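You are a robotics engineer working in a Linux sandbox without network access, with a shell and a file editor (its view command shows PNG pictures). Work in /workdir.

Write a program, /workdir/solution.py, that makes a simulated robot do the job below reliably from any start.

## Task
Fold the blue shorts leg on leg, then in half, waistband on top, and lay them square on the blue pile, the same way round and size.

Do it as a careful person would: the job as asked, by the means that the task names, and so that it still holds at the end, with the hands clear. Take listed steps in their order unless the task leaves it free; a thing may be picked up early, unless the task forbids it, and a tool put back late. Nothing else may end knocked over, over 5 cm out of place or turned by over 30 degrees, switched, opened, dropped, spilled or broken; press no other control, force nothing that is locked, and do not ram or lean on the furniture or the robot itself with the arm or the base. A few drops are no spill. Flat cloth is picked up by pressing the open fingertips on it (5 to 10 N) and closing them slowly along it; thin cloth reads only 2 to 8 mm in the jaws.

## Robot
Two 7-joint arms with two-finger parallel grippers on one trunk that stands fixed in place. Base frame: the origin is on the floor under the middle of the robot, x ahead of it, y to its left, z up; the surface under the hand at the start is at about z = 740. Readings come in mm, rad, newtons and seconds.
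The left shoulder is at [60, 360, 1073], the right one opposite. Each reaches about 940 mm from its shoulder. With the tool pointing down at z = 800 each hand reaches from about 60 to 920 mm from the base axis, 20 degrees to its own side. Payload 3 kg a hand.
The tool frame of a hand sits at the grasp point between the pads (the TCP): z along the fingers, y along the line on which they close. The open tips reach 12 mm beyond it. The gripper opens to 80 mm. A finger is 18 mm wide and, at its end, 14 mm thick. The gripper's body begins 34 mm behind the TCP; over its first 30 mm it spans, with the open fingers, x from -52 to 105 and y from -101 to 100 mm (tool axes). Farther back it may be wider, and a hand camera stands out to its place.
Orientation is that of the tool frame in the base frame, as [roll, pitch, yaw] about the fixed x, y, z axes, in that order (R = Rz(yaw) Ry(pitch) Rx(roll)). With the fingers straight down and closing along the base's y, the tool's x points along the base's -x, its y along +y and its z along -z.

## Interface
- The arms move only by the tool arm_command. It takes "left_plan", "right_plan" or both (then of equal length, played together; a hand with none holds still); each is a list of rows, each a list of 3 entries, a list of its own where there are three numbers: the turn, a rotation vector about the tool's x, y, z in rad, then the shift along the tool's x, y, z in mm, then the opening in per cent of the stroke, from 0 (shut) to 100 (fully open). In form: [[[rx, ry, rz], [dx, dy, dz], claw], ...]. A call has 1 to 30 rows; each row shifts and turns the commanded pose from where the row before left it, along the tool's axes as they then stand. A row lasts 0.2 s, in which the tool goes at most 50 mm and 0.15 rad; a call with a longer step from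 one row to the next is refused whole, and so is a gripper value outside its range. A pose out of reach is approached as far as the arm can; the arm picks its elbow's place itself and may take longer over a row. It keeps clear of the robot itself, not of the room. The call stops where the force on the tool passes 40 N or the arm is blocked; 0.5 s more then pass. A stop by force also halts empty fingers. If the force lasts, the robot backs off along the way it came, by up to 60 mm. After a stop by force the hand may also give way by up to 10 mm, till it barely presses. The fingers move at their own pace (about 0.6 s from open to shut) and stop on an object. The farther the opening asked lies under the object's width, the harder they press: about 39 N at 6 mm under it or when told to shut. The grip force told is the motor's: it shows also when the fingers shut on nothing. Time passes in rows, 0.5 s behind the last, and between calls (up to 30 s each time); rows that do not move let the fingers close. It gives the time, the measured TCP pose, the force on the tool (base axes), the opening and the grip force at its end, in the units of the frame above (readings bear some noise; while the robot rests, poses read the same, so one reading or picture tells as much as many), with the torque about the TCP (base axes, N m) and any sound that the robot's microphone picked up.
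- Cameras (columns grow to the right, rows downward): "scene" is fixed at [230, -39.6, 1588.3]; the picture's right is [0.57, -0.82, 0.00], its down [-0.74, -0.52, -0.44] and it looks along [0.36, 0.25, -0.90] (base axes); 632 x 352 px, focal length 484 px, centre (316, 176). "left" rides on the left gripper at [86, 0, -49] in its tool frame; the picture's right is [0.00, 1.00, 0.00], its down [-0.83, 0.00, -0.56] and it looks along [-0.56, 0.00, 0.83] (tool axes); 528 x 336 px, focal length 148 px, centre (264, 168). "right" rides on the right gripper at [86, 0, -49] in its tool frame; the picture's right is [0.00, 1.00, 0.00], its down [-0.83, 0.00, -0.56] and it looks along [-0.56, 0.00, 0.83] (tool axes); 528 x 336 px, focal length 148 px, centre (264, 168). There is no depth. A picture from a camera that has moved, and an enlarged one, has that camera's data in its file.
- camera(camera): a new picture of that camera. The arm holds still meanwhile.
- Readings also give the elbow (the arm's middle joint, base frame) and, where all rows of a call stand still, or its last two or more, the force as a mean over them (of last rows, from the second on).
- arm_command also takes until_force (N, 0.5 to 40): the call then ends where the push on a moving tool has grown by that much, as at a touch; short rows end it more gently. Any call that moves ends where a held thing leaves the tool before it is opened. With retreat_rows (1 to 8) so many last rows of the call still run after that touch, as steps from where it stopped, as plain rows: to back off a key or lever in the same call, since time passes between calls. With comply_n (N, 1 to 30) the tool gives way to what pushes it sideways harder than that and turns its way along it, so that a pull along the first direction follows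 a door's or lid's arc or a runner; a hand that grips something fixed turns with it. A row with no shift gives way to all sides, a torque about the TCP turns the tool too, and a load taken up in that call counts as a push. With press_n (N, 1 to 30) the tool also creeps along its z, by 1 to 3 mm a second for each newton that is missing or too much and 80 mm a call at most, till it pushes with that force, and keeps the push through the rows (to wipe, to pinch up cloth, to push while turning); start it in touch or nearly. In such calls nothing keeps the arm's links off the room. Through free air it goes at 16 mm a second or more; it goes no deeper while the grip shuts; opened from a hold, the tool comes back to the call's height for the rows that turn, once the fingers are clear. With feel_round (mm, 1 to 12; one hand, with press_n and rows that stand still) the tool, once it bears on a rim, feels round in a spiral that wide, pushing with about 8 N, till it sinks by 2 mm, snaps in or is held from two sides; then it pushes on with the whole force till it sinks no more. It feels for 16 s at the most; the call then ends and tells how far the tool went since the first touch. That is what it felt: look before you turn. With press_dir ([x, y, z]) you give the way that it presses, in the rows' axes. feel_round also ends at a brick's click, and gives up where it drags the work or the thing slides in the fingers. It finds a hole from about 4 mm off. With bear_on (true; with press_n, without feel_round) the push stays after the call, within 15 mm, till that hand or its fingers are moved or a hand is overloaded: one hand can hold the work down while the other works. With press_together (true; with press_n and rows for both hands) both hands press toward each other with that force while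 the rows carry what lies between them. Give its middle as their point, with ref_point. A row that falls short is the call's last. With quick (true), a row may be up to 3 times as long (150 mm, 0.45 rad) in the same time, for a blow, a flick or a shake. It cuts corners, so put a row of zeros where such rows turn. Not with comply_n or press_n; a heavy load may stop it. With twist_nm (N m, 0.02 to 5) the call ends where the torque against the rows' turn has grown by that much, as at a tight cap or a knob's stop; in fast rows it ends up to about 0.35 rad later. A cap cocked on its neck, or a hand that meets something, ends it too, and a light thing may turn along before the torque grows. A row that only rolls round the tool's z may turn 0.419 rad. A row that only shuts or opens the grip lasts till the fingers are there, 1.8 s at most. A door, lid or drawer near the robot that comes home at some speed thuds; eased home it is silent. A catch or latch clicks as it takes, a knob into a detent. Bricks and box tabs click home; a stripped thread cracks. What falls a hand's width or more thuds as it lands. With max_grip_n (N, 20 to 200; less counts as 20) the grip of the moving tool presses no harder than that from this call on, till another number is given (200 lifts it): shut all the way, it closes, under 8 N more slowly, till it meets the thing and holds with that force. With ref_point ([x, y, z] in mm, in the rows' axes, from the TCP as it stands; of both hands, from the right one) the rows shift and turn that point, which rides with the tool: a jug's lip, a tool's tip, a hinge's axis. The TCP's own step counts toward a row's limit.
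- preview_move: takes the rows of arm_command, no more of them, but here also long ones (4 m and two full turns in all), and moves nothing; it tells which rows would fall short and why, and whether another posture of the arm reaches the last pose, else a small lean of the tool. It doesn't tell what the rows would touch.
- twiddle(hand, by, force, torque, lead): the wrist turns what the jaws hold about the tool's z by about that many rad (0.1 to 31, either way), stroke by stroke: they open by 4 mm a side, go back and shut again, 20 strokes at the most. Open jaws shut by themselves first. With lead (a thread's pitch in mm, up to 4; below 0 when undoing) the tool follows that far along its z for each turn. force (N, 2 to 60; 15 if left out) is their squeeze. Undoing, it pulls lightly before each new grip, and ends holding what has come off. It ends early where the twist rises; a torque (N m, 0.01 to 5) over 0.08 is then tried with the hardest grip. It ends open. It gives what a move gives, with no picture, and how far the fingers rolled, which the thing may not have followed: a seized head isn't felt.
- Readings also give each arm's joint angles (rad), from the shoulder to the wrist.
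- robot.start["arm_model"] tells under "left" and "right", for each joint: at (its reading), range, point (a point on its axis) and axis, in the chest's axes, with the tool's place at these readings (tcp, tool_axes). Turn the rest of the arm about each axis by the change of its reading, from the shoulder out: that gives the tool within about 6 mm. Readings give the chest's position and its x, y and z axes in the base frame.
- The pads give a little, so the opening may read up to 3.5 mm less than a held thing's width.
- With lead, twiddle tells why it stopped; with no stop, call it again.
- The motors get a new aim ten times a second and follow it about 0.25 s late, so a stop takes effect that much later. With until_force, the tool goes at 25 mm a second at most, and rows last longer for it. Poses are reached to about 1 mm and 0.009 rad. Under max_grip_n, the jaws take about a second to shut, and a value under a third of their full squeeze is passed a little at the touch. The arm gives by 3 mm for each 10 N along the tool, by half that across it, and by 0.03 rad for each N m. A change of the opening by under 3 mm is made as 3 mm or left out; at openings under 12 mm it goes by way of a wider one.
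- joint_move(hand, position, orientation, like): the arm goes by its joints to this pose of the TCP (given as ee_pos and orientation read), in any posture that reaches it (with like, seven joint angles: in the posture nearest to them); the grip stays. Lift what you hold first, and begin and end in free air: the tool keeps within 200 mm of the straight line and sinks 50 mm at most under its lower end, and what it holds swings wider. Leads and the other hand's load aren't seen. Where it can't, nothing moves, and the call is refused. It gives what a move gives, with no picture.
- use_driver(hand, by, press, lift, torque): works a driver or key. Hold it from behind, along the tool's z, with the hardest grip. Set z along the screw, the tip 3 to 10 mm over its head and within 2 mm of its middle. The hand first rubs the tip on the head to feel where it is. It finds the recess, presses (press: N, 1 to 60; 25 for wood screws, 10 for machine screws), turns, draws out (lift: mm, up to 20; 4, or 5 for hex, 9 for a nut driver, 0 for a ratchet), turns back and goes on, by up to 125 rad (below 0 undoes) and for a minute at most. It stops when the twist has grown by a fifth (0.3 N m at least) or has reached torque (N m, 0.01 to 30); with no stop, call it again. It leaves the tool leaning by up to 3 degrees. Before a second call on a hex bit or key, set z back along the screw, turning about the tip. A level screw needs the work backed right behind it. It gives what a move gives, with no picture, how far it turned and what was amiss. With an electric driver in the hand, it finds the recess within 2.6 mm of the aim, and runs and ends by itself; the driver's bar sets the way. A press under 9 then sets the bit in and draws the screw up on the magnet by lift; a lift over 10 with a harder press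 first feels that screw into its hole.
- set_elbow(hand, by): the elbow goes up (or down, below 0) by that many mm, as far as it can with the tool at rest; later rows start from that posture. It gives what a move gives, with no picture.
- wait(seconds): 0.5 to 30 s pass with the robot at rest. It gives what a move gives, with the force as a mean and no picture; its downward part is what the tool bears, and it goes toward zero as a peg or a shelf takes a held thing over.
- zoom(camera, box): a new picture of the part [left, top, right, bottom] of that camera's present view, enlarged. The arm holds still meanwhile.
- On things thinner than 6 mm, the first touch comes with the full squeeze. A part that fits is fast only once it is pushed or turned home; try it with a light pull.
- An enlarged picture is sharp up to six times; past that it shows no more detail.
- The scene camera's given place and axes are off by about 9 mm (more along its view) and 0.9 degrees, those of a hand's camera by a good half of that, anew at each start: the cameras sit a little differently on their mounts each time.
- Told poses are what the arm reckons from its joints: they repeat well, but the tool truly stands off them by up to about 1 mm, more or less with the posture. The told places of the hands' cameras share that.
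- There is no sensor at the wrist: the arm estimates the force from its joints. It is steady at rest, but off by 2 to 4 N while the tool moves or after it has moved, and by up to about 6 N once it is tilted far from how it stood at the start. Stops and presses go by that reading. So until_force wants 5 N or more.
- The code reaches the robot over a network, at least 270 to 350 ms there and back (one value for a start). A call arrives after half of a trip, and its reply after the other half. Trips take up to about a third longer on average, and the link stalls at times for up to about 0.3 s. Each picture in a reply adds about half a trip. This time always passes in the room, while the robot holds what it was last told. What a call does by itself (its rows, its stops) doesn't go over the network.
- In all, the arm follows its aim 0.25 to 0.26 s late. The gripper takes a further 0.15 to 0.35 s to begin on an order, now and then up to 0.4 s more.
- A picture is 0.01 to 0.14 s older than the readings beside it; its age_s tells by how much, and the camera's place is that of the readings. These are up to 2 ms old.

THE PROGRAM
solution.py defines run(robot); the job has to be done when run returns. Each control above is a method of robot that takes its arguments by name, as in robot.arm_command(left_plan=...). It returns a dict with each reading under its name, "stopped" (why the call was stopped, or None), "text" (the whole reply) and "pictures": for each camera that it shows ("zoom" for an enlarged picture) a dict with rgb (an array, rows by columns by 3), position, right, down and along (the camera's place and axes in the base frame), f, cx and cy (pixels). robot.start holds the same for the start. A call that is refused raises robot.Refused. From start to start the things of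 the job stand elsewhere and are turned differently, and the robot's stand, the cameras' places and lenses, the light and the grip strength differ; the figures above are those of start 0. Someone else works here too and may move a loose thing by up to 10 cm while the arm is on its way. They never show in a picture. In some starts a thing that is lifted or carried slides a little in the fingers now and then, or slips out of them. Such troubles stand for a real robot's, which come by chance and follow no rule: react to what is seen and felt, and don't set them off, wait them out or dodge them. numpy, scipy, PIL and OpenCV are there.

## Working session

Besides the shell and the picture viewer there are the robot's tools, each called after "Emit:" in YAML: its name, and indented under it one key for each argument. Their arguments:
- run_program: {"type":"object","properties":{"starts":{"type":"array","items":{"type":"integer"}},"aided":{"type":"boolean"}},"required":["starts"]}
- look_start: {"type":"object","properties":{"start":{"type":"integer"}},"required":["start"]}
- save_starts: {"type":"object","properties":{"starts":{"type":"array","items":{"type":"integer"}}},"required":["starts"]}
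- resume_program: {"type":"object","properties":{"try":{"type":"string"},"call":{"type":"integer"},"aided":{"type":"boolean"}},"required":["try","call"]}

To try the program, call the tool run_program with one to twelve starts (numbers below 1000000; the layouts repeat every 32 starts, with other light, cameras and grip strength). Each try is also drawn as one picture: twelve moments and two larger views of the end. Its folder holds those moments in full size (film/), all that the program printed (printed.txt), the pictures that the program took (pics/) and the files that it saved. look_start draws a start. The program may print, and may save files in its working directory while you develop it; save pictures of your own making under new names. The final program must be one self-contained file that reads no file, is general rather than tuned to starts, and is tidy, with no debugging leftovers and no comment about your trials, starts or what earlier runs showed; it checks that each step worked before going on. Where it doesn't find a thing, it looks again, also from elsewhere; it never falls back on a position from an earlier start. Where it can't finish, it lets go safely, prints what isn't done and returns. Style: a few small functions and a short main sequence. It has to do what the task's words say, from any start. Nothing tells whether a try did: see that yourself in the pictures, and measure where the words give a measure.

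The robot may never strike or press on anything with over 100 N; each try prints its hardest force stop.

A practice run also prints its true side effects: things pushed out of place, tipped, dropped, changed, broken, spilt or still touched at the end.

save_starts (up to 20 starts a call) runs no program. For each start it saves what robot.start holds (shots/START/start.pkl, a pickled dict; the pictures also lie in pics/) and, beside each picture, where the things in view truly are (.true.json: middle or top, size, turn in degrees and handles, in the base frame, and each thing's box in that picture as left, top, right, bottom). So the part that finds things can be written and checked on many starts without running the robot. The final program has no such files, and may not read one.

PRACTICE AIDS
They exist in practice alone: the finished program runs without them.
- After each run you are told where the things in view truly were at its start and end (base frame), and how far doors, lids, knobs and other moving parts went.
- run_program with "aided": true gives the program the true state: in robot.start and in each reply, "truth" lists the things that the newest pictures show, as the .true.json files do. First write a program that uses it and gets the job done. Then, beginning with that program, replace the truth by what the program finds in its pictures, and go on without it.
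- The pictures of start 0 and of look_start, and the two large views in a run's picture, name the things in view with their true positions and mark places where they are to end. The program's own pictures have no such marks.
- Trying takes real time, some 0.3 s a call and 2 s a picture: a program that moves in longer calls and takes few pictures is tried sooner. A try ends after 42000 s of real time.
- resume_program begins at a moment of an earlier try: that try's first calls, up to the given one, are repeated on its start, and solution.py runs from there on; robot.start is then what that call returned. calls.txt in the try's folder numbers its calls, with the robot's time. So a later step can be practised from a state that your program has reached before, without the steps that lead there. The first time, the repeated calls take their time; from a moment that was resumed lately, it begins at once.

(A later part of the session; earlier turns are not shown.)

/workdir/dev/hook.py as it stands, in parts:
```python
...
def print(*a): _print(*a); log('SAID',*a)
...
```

Emit:
run_program:
  starts: [354,356,359,364,365,367,369,371,374,376,380,382]

```text
start 354: the program ran to its end; ended at 144 s after 67 calls; force stops 0; side effects: none; picture: runs/039_start354/film.png
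truly, at the start (base frame, mm): blue shorts middle [533.0, 110.0, 743.0], its own corners (two of the hem, then the upper outer ends) [[309.0, 437.0, 746.0], [282.0, -196.0, 746.0], [766.0, -98.0, 747.0], [782.0, 294.0, 751.0]], the middle of its top edge [775.0, 100.0, 742.0], 100% lying open; folded blue shorts middle [496.0, -472.0, 764.0], turned -97.0 degrees; folded blue shorts middle [490.0, -464.0, 748.0], turned -100.0 degrees
truly, at the end (base frame, mm): blue shorts middle [499.0, -446.0, 782.0], its own corners (two of the hem, then the upper outer ends) [[547.0, -637.0, 761.0], [557.0, -635.0, 773.0], [625.0, -503.0, 773.0], [626.0, -523.0, 786.0]], the middle of its top edge [652.0, -332.0, 794.0], 31% lying open; folded blue shorts middle [496.0, -472.0, 764.0], turned -97.0 degrees; folded blue shorts middle [490.0, -464.0, 748.0], turned -100.0 degrees
The shorts are folded and lie on the pile.

start 356: the program ran to its end; ended at 151 s after 68 calls; force stops 0; side effects: none; picture: runs/039_start356/film.png
truly, at the start (base frame, mm): blue shorts middle [578.0, 70.0, 743.0], its own corners (two of the hem, then the upper outer ends) [[340.0, 387.0, 746.0], [340.0, -247.0, 746.0], [820.0, -128.0, 747.0], [819.0, 265.0, 751.0]], the middle of its top edge [820.0, 70.0, 742.0], 100% lying open; folded blue shorts middle [509.0, -457.0, 764.0], turned -77.0 degrees; folded blue shorts middle [503.0, -452.0, 748.0], turned -80.0 degrees
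truly, at the end (base frame, mm): blue shorts middle [498.0, -438.0, 781.0], its own corners (two of the hem, then the upper outer ends) [[600.0, -612.0, 753.0], [605.0, -602.0, 779.0], [643.0, -423.0, 773.0], [645.0, -462.0, 788.0]], the middle of its top edge [602.0, -277.0, 796.0], 32% lying open; folded blue shorts middle [509.0, -457.0, 764.0], turned -77.0 degrees; folded blue shorts middle [503.0, -452.0, 748.0], turned -80.0 degrees
The shorts are folded and lie on the pile.

start 359: the program ran to its end; ended at 156 s after 69 calls; force stops 0; side effects: none; picture: runs/039_start359/film.png
truly, at the start (base frame, mm): blue shorts middle [578.0, 70.0, 743.0], its own corners (two of the hem, then the upper outer ends) [[340.0, 387.0, 746.0], [340.0, -247.0, 746.0], [820.0, -128.0, 747.0], [819.0, 265.0, 751.0]], the middle of its top edge [820.0, 70.0, 742.0], 100% lying open; folded blue shorts middle [625.0, -482.0, 764.0], turned -77.0 degrees; folded blue shorts middle [619.0, -476.0, 748.0], turned -79.0 degrees
truly, at the end (base frame, mm): blue shorts middle [611.0, -459.0, 782.0], its own corners (two of the hem, then the upper outer ends) [[719.0, -630.0, 760.0], [723.0, -622.0, 776.0], [758.0, -448.0, 774.0], [759.0, -477.0, 787.0]], the middle of its top edge [705.0, -292.0, 789.0], 31% lying open; folded blue shorts middle [625.0, -482.0, 764.0], turned -77.0 degrees; folded blue shorts middle [619.0, -476.0, 748.0], turned -79.0 degrees
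The shorts are folded and lie on the pile.

start 364: the program ran to its end; ended at 152 s after 67 calls; force stops 0; side effects: none; picture: runs/039_start364/film.png
truly, at the start (base frame, mm): blue shorts middle [569.0, 109.0, 743.0], its own corners (two of the hem, then the upper outer ends) [[333.0, 428.0, 746.0], [329.0, -206.0, 746.0], [809.0, -91.0, 747.0], [811.0, 302.0, 751.0]], the middle of its top edge [811.0, 108.0, 742.0], 100% lying open
truly, at the end (base frame, mm): blue shorts middle [505.0, -468.0, 781.0], its own corners (two of the hem, then the upper outer ends) [[543.0, -658.0, 767.0], [553.0, -661.0, 779.0], [636.0, -529.0, 773.0], [633.0, -549.0, 789.0]], the middle of its top edge [661.0, -357.0, 792.0], 31% lying open; folded blue shorts middle [508.0, -492.0, 764.0], turned -98.0 degrees; folded blue shorts middle [503.0, -484.0, 748.0], turned -101.0 degrees
The shorts are folded and lie on the pile.

start 365: the program ran to its end; ended at 150 s after 67 calls; force stops 0; side effects: none; picture: runs/039_start365/film.png
truly, at the start (base frame, mm): blue shorts middle [568.0, 123.0, 743.0], its own corners (two of the hem, then the upper outer ends) [[312.0, 426.0, 746.0], [349.0, -207.0, 746.0], [821.0, -61.0, 747.0], [797.0, 331.0, 751.0]], the middle of its top edge [810.0, 137.0, 742.0], 100% lying open; folded blue shorts middle [603.0, -499.0, 764.0], turned -81.0 degrees; folded blue shorts middle [597.0, -496.0, 748.0], turned -83.0 degrees
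truly, at the end (base frame, mm): blue shorts middle [591.0, -475.0, 782.0], its own corners (two of the hem, then the upper outer ends) [[684.0, -640.0, 770.0], [692.0, -647.0, 786.0], [739.0, -486.0, 773.0], [742.0, -504.0, 789.0]], the middle of its top edge [702.0, -315.0, 791.0], 30% lying open; folded blue shorts middle [603.0, -499.0, 764.0], turned -81.0 degrees; folded blue shorts middle [597.0, -496.0, 748.0], turned -83.0 degrees
The shorts are folded and lie on the pile.

start 367: the program ran to its end; ended at 153 s after 67 calls; force stops 0; side effects: none; picture: runs/039_start367/film.png
truly, at the start (base frame, mm): blue shorts middle [578.0, 170.0, 743.0], its own corners (two of the hem, then the upper outer ends) [[340.0, 487.0, 746.0], [340.0, -147.0, 746.0], [820.0, -28.0, 747.0], [819.0, 365.0, 751.0]], the middle of its top edge [820.0, 170.0, 742.0], 100% lying open; folded blue shorts middle [591.0, -346.0, 764.0], turned -106.0 degrees; folded blue shorts middle [593.0, -334.0, 748.0], turned -109.0 degrees
truly, at the end (base frame, mm): blue shorts middle [595.0, -320.0, 781.0], its own corners (two of the hem, then the upper outer ends) [[609.0, -511.0, 769.0], [617.0, -512.0, 780.0], [721.0, -398.0, 773.0], [713.0, -420.0, 785.0]], the middle of its top edge [766.0, -234.0, 794.0], 31% lying open; folded blue shorts middle [591.0, -346.0, 764.0], turned -106.0 degrees; folded blue shorts middle [593.0, -334.0, 748.0], turned -109.0 degrees
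The shorts are folded and lie on the pile.

start 369: the program ran to its end; ended at 184 s after 75 calls; force stops 0; side effects: none; picture: runs/039_start369/film.png
truly, at the start (base frame, mm): blue shorts middle [556.0, 107.0, 743.0], its own corners (two of the hem, then the upper outer ends) [[314.0, 421.0, 746.0], [323.0, -213.0, 746.0], [800.0, -88.0, 747.0], [794.0, 305.0, 751.0]], the middle of its top edge [798.0, 110.0, 742.0], 100% lying open; folded blue shorts middle [638.0, -506.0, 764.0], turned -86.0 degrees; folded blue shorts middle [631.0, -506.0, 748.0], turned -89.0 degrees
truly, at the end (base frame, mm): blue shorts middle [622.0, -482.0, 781.0], its own corners (two of the hem, then the upper outer ends) [[695.0, -652.0, 773.0], [697.0, -663.0, 784.0], [762.0, -520.0, 774.0], [765.0, -535.0, 793.0]], the middle of its top edge [763.0, -349.0, 785.0], 30% lying open; folded blue shorts middle [638.0, -506.0, 764.0], turned -86.0 degrees; folded blue shorts middle [631.0, -506.0, 748.0], turned -89.0 degrees
The shorts are folded and lie on the pile.

start 371: the program ran to its end; ended at 151 s after 67 calls; force stops 0; side effects: none; picture: runs/039_start371/film.png
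truly, at the start (base frame, mm): blue shorts middle [625.0, 177.0, 743.0], its own corners (two of the hem, then the upper outer ends) [[351.0, 463.0, 746.0], [427.0, -166.0, 746.0], [889.0, 9.0, 747.0], [841.0, 399.0, 751.0]], the middle of its top edge [865.0, 206.0, 742.0], 100% lying open
truly, at the end (base frame, mm): blue shorts middle [681.0, -429.0, 782.0], its own corners (two of the hem, then the upper outer ends) [[759.0, -595.0, 773.0], [762.0, -608.0, 784.0], [823.0, -460.0, 774.0], [821.0, -484.0, 788.0]], the middle of its top edge [810.0, -291.0, 793.0], 30% lying open; folded blue shorts middle [695.0, -447.0, 764.0], turned -86.0 degrees; folded blue shorts middle [688.0, -447.0, 748.0], turned -89.0 degrees
The shorts are folded and lie on the pile.

start 374: the program ran to its end; ended at 182 s after 71 calls; force stops 0; side effects: none; picture: runs/039_start374/film.png
truly, at the start (base frame, mm): blue shorts middle [578.0, 70.0, 743.0], its own corners (two of the hem, then the upper outer ends) [[340.0, 387.0, 746.0], [340.0, -247.0, 746.0], [820.0, -128.0, 747.0], [819.0, 265.0, 751.0]], the middle of its top edge [820.0, 70.0, 742.0], 100% lying open
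truly, at the end (base frame, mm): blue shorts middle [604.0, -489.0, 782.0], its own corners (two of the hem, then the upper outer ends) [[688.0, -658.0, 771.0], [697.0, -655.0, 778.0], [743.0, -516.0, 774.0], [738.0, -549.0, 785.0]], the middle of its top edge [728.0, -356.0, 792.0], 30% lying open; folded blue shorts middle [616.0, -512.0, 764.0], turned -86.0 degrees; folded blue shorts middle [608.0, -511.0, 748.0], turned -89.0 degrees
The shorts are folded and lie on the pile.

start 376: the program ran to its end; ended at 154 s after 69 calls; force stops 0; side effects: none; picture: runs/039_start376/film.png
truly, at the start (base frame, mm): blue shorts middle [578.0, 70.0, 743.0], its own corners (two of the hem, then the upper outer ends) [[340.0, 387.0, 746.0], [340.0, -247.0, 746.0], [820.0, -128.0, 747.0], [819.0, 265.0, 751.0]], the middle of its top edge [820.0, 70.0, 742.0], 100% lying open; folded blue shorts middle [525.0, -444.0, 764.0], turned -100.0 degrees; folded blue shorts middle [521.0, -435.0, 748.0], turned -102.0 degrees
truly, at the end (base frame, mm): blue shorts middle [531.0, -418.0, 782.0], its own corners (two of the hem, then the upper outer ends) [[559.0, -589.0, 782.0], [562.0, -612.0, 778.0], [672.0, -490.0, 772.0], [662.0, -485.0, 799.0]], the middle of its top edge [694.0, -305.0, 792.0], 31% lying open; folded blue shorts middle [525.0, -444.0, 764.0], turned -100.0 degrees; folded blue shorts middle [521.0, -435.0, 748.0], turned -102.0 degrees
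The shorts are folded and lie on the pile.

start 380: the program ran to its end; ended at 148 s after 67 calls; force stops 0; side effects: none; picture: runs/039_start380/film.png
truly, at the start (base frame, mm): blue shorts middle [578.0, 70.0, 743.0], its own corners (two of the hem, then the upper outer ends) [[340.0, 387.0, 746.0], [340.0, -247.0, 746.0], [820.0, -128.0, 747.0], [819.0, 265.0, 751.0]], the middle of its top edge [820.0, 70.0, 742.0], 100% lying open; folded blue shorts middle [661.0, -451.0, 764.0], turned -93.0 degrees; folded blue shorts middle [652.0, -447.0, 748.0], turned -96.0 degrees
truly, at the end (base frame, mm): blue shorts middle [654.0, -428.0, 781.0], its own corners (two of the hem, then the upper outer ends) [[709.0, -614.0, 765.0], [722.0, -613.0, 770.0], [787.0, -474.0, 774.0], [783.0, -500.0, 785.0]], the middle of its top edge [796.0, -306.0, 793.0], 31% lying open; folded blue shorts middle [661.0, -451.0, 764.0], turned -93.0 degrees; folded blue shorts middle [652.0, -447.0, 748.0], turned -96.0 degrees
The shorts are folded and lie on the pile.

start 382: the program ran to its end; ended at 151 s after 67 calls; force stops 0; side effects: none; picture: runs/039_start382/film.png
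truly, at the start (base frame, mm): blue shorts middle [528.0, 170.0, 743.0], its own corners (two of the hem, then the upper outer ends) [[290.0, 487.0, 746.0], [290.0, -147.0, 746.0], [770.0, -28.0, 747.0], [769.0, 365.0, 751.0]], the middle of its top edge [770.0, 170.0, 742.0], 100% lying open
truly, at the end (base frame, mm): blue shorts middle [536.0, -347.0, 782.0], its own corners (two of the hem, then the upper outer ends) [[545.0, -534.0, 772.0], [553.0, -532.0, 781.0], [659.0, -442.0, 774.0], [650.0, -445.0, 799.0]], the middle of its top edge [715.0, -269.0, 795.0], 31% lying open; folded blue shorts middle [534.0, -373.0, 764.0], turned -109.0 degrees; folded blue shorts middle [537.0, -360.0, 748.0], turned -111.0 degrees
The shorts are folded and lie on the pile.
```

```bash
cd /workdir; cmp solution.py runs/039_start354/solution.py && echo same; cp solution.py dev/old/solution_039.py; cp dev/p3_job.py dev/old/p3_job_039.py
cat > dev/t39.py <<'P'
import numpy as np
D={354:((496,-472,-97),(547,-637),(557,-635),(625,-503),(626,-523),(652,-332)),
356:((509,-457,-77),(600,-612),(605,-602),(643,-423),(645,-462),(602,-277)),
359:((625,-482,-77),(719,-630),(723,-622),(758,-448),(759,-477),(705,-292)),
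364:((508,-492,-98),(543,-658),(553,-661),(636,-529),(633,-549),(661,-357)),
365:((603,-499,-81),(684,-640),(692,-647),(739,-486),(742,-504),(702,-315)),
367:((591,-346,-106),(609,-511),(617,-512),(721,-398),(713,-420),(766,-234)),
369:((638,-506,-86),(695,-652),(697,-663),(762,-520),(765,-535),(763,-349)),
371:((695,-447,-86),(759,-595),(762,-608),(823,-460),(821,-484),(810,-291)),
374:((616,-512,-86),(688,-658),(697,-655),(743,-516),(738,-549),(728,-356)),
376:((525,-444,-100),(559,-589),(562,-612),(672,-490),(662,-485),(694,-305)),
380:((661,-451,-93),(709,-614),(722,-613),(787,-474),(783,-500),(796,-306)),
382:((534,-373,-109),(545,-534),(553,-532),(659,-442),(650,-445),(715,-269))}
R=[]
for k,v in D.items():
    x,y,a=v[0]; a=np.radians(a+90); u=np.array([np.cos(a),np.sin(a)]); w=np.array([-u[1],u[0]]); L=(np.array(v[1:])-[x,y])@np.c_[u,w]
    R.append([L[:2,1].min(),*L[4]])
    print(k,k%32,' '.join('(%4.0f,%4.0f)'%tuple(p) for p in L),'hem gap %.0f'%np.hypot(*np.subtract(v[1],v[2])))
print(np.mean(R,0),np.std(R,0))
P
python3 dev/t39.py; python3 dev/ev.py 039 4 - | sort -n; grep -il "hardest\|force" runs/039_start*/printed.txt
```

```text
same
354 2 (  71,-158) (  80,-154) ( 132, -15) ( 135, -35) ( 138, 158) hem gap 10
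356 4 (  54,-171) (  61,-163) ( 138,   3) ( 131, -35) ( 131, 154) hem gap 11
359 7 (  58,-165) (  64,-158) ( 137,   3) ( 132, -25) ( 121, 167) hem gap 9
364 12 (  58,-160) (  68,-161) ( 132, -19) ( 132, -39) ( 133, 155) hem gap 10
365 13 (  58,-152) (  65,-160) ( 136,  -8) ( 137, -27) ( 127, 166) hem gap 11
367 15 (  63,-154) (  71,-152) ( 139, -14) ( 138, -38) ( 137, 156) hem gap 8
369 17 (  47,-150) (  48,-161) ( 123, -23) ( 125, -38) ( 136, 148) hem gap 11
371 19 (  54,-152) (  56,-165) ( 127, -22) ( 123, -46) ( 126, 148) hem gap 13
374 22 (  62,-151) (  71,-148) ( 126, -13) ( 119, -45) ( 123, 148) hem gap 9
376 24 (  59,-137) (  66,-159) ( 153, -20) ( 142, -17) ( 142, 166) hem gap 23
380 28 (  56,-160) (  69,-159) ( 127, -16) ( 124, -43) ( 127, 152) hem gap 13
382 30 (  63,-149) (  70,-144) ( 141, -25) ( 133, -30) ( 137, 157) hem gap 8
[-159.48838056  131.40586184  156.28000991] [6.12851162 6.55482403 6.84414046]
354 086_right.png rim 765 L 266 W 300 edge 268 slant 1 outline s 1..275 t -159..161
356 087_right.png rim 765 L 270 W 304 edge 267 slant 3 outline s -2..274 t -170..157
359 090_right.png rim 766 L 267 W 302 edge 260 slant 5 outline s -5..270 t -167..159
364 086_right.png rim 764 L 269 W 301 edge 267 slant 1 outline s -5..274 t -167..159
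365 087_right.png rim 767 L 266 W 300 edge 264 slant 4 outline s -4..275 t -169..155
367 087_right.png rim 762 L 270 W 305 edge 272 slant 2 outline s 0..281 t -164..163
369 098_right.png rim 765 L 268 W 297 edge 269 slant -3 outline s -14..273 t -169..158
371 086_right.png rim 763 L 268 W 299 edge 259 slant 2 outline s -14..267 t -174..156
374 092_right.png rim 763 L 269 W 303 edge 258 slant 2 outline s -11..269 t -164..155
376 090_right.png rim 764 L 269 W 303 edge 274 slant 1 outline s 1..286 t -170..164
380 086_right.png rim 763 L 270 W 303 edge 263 slant 1 outline s -9..270 t -165..157
382 086_right.png rim 764 L 268 W 302 edge 268 slant -1 outline s -1..281 t -156..158
```

View /workdir/dev/a.png

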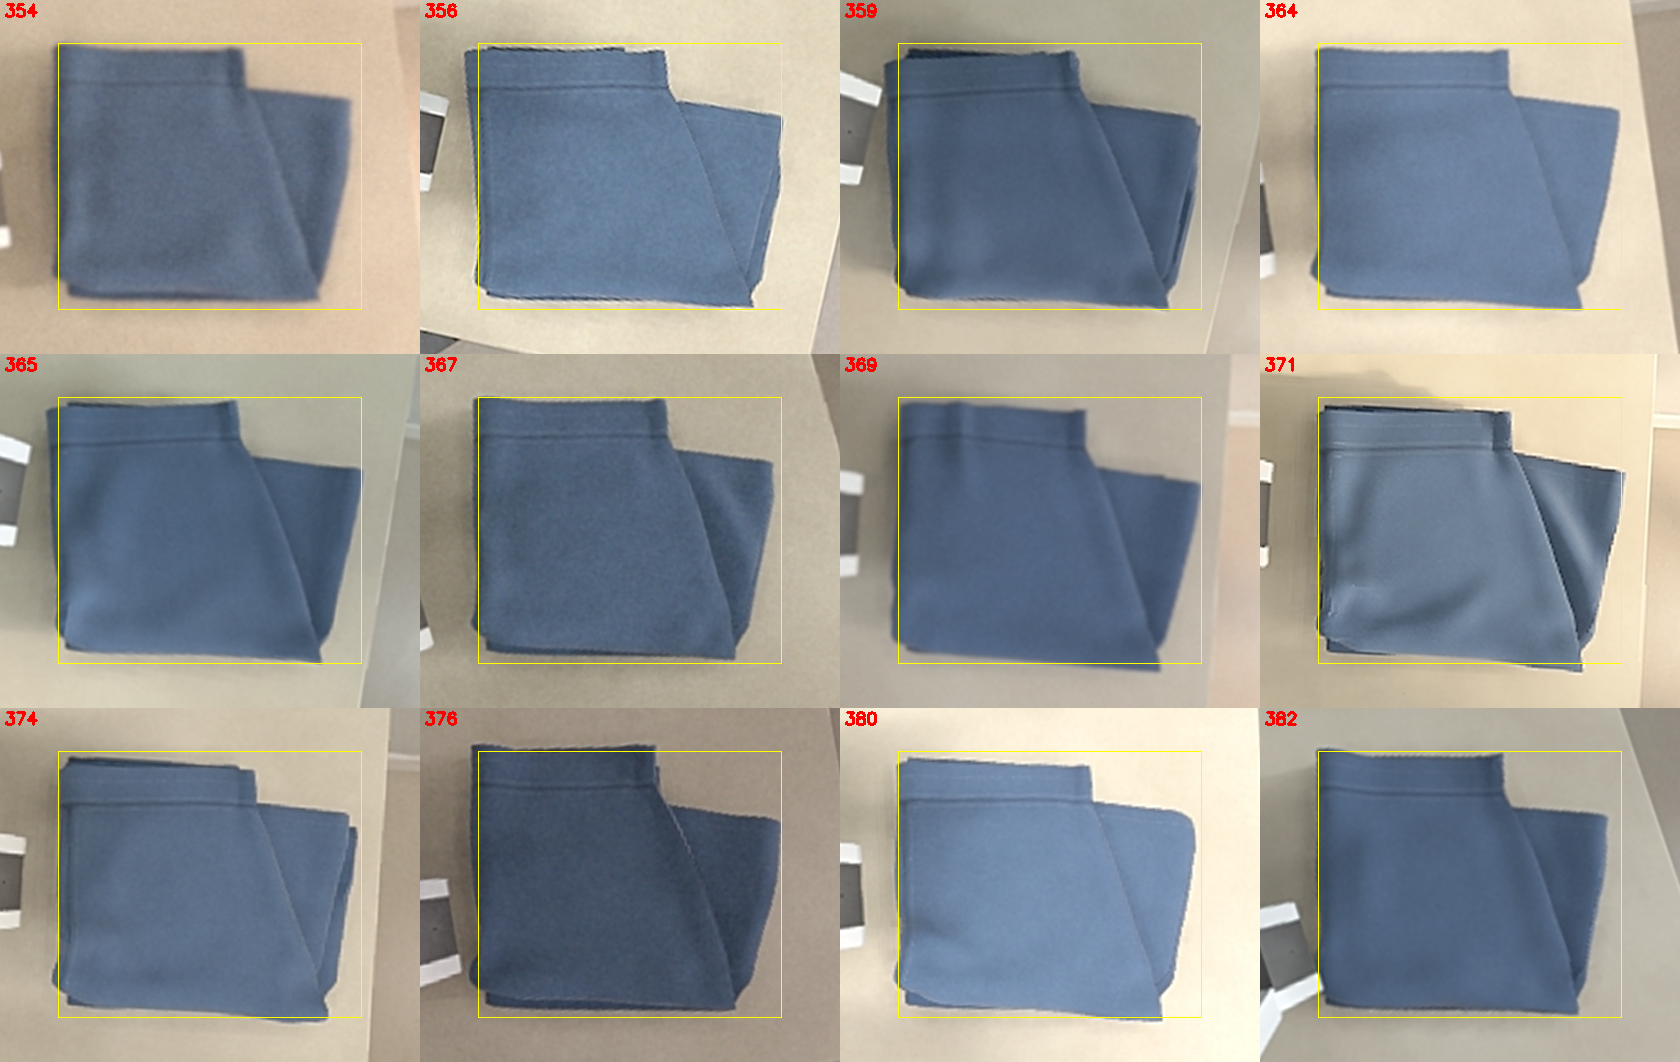

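```bash
cd /workdir; for s in 354 356 359 369 374 376; do echo -n "$s: "; awk '{dt=$2-p; p=$2; if ($4=="camera") printf "c "; else if ($4=="arm_command") printf "%.0f ", dt; else printf "[%s] ", $4}' runs/039_start$s/calls.txt; echo; done; grep -nE "open\(|pickle|truth|debug|start [0-9]|TODO" solution.py; grep -n "print(" solution.py
```

```text
354: 2 c c 4 c c 4 c c 3 c c 2 c c 2 1 3 1 2 c c 4 4 1 4 7 4 2 3 2 c 3 2 2 3 2 2 3 2 2 4 1 2 3 1 2 3 c 3 c 3 c c 2 1 8 3 5 5 2 1 1 4 2 c 3 
356: 2 c c 4 c c 4 c c 3 c c 3 c c 3 1 4 1 2 c c 3 3 2 4 7 4 2 3 2 c 3 2 2 3 2 2 3 1 2 3 2 2 4 1 2 2 c 3 c 3 c c 3 2 13 2 3 5 5 2 1 1 4 2 c 2 
359: 2 c c 4 c c 4 c c 3 c c 4 c c 3 2 4 1 2 c c 3 4 2 4 7 4 2 4 2 c 3 2 2 4 1 1 [joint_move] 3 3 1 3 4 1 3 4 1 2 3 c 2 c 3 c c 3 2 8 3 5 5 2 1 2 4 2 c 2 
369: 2 c c 4 c c 4 c c 3 c c 4 c c 3 2 3 1 3 c c 3 4 2 4 7 4 2 3 2 c 3 2 2 3 2 2 3 2 2 4 1 3 3 1 2 3 c 2 c 3 c c 3 2 11 4 6 5 2 1 2 4 2 c 4 1 10 2 5 1 4 c 2 
374: 2 c c 4 c c 4 c c 3 c c 3 c c 3 1 4 1 2 c c 4 4 2 4 7 4 2 3 2 c 3 2 2 3 2 3 3 1 2 3 1 2 3 1 2 3 c 2 c 3 c c 2 2 19 3 1 1 15 3 5 5 3 1 2 4 3 c 2 
376: 2 c c 4 c c 4 c c 3 c c 3 c c 3 2 4 2 3 c c 4 4 2 4 7 4 3 3 3 c 3 2 2 3 2 2 3 2 2 [joint_move] 4 3 1 2 3 1 2 2 c 2 c 3 c c 3 2 6 3 5 5 3 1 2 3 2 c 2 
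595:        print('The shorts are folded and lie on the pile.')
597:        print('Not done:', trouble)
```

View /workdir/runs/039_start371/film.png

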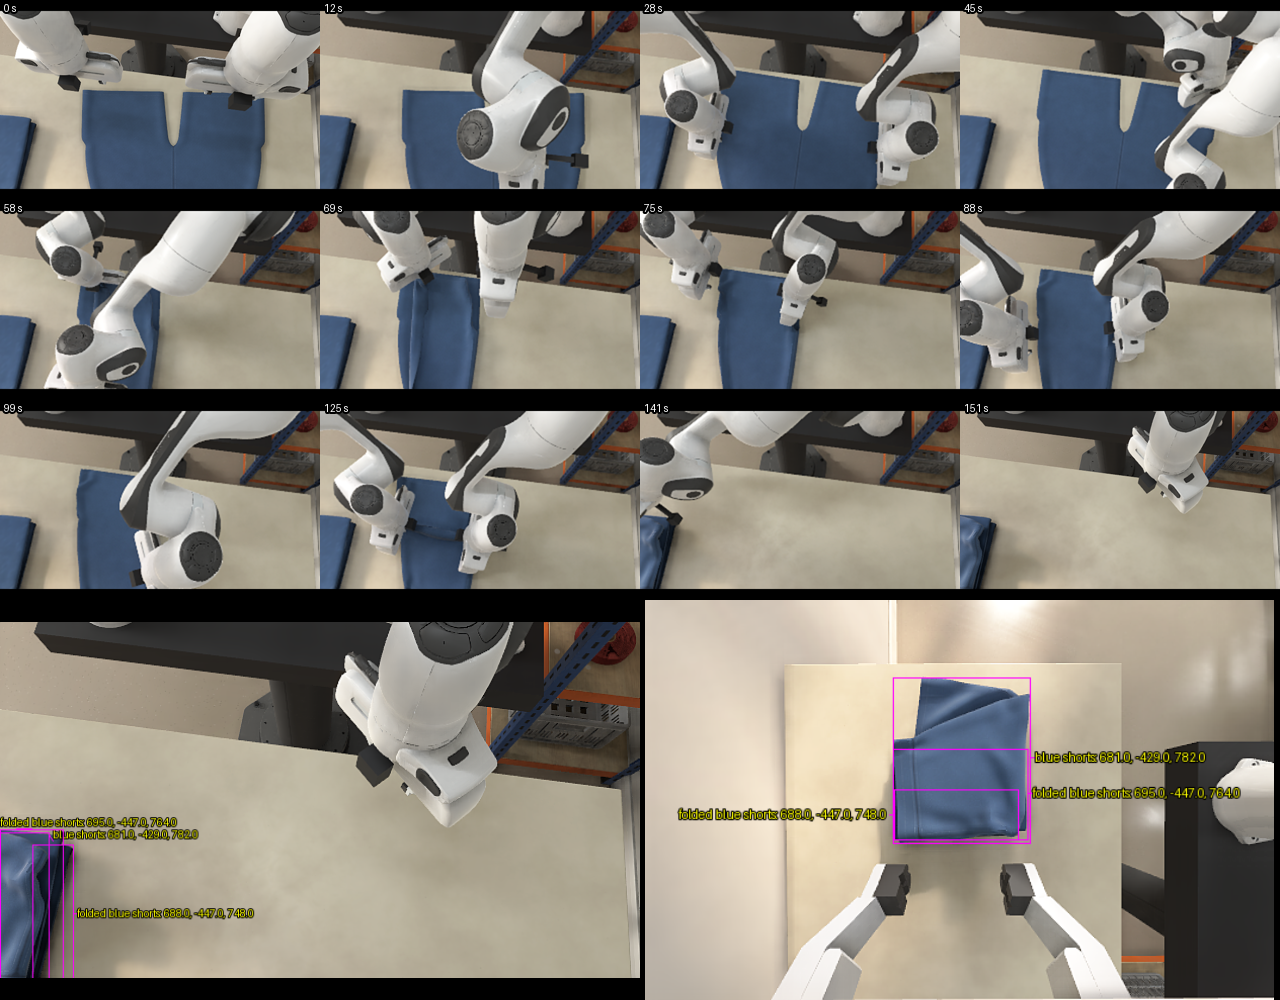

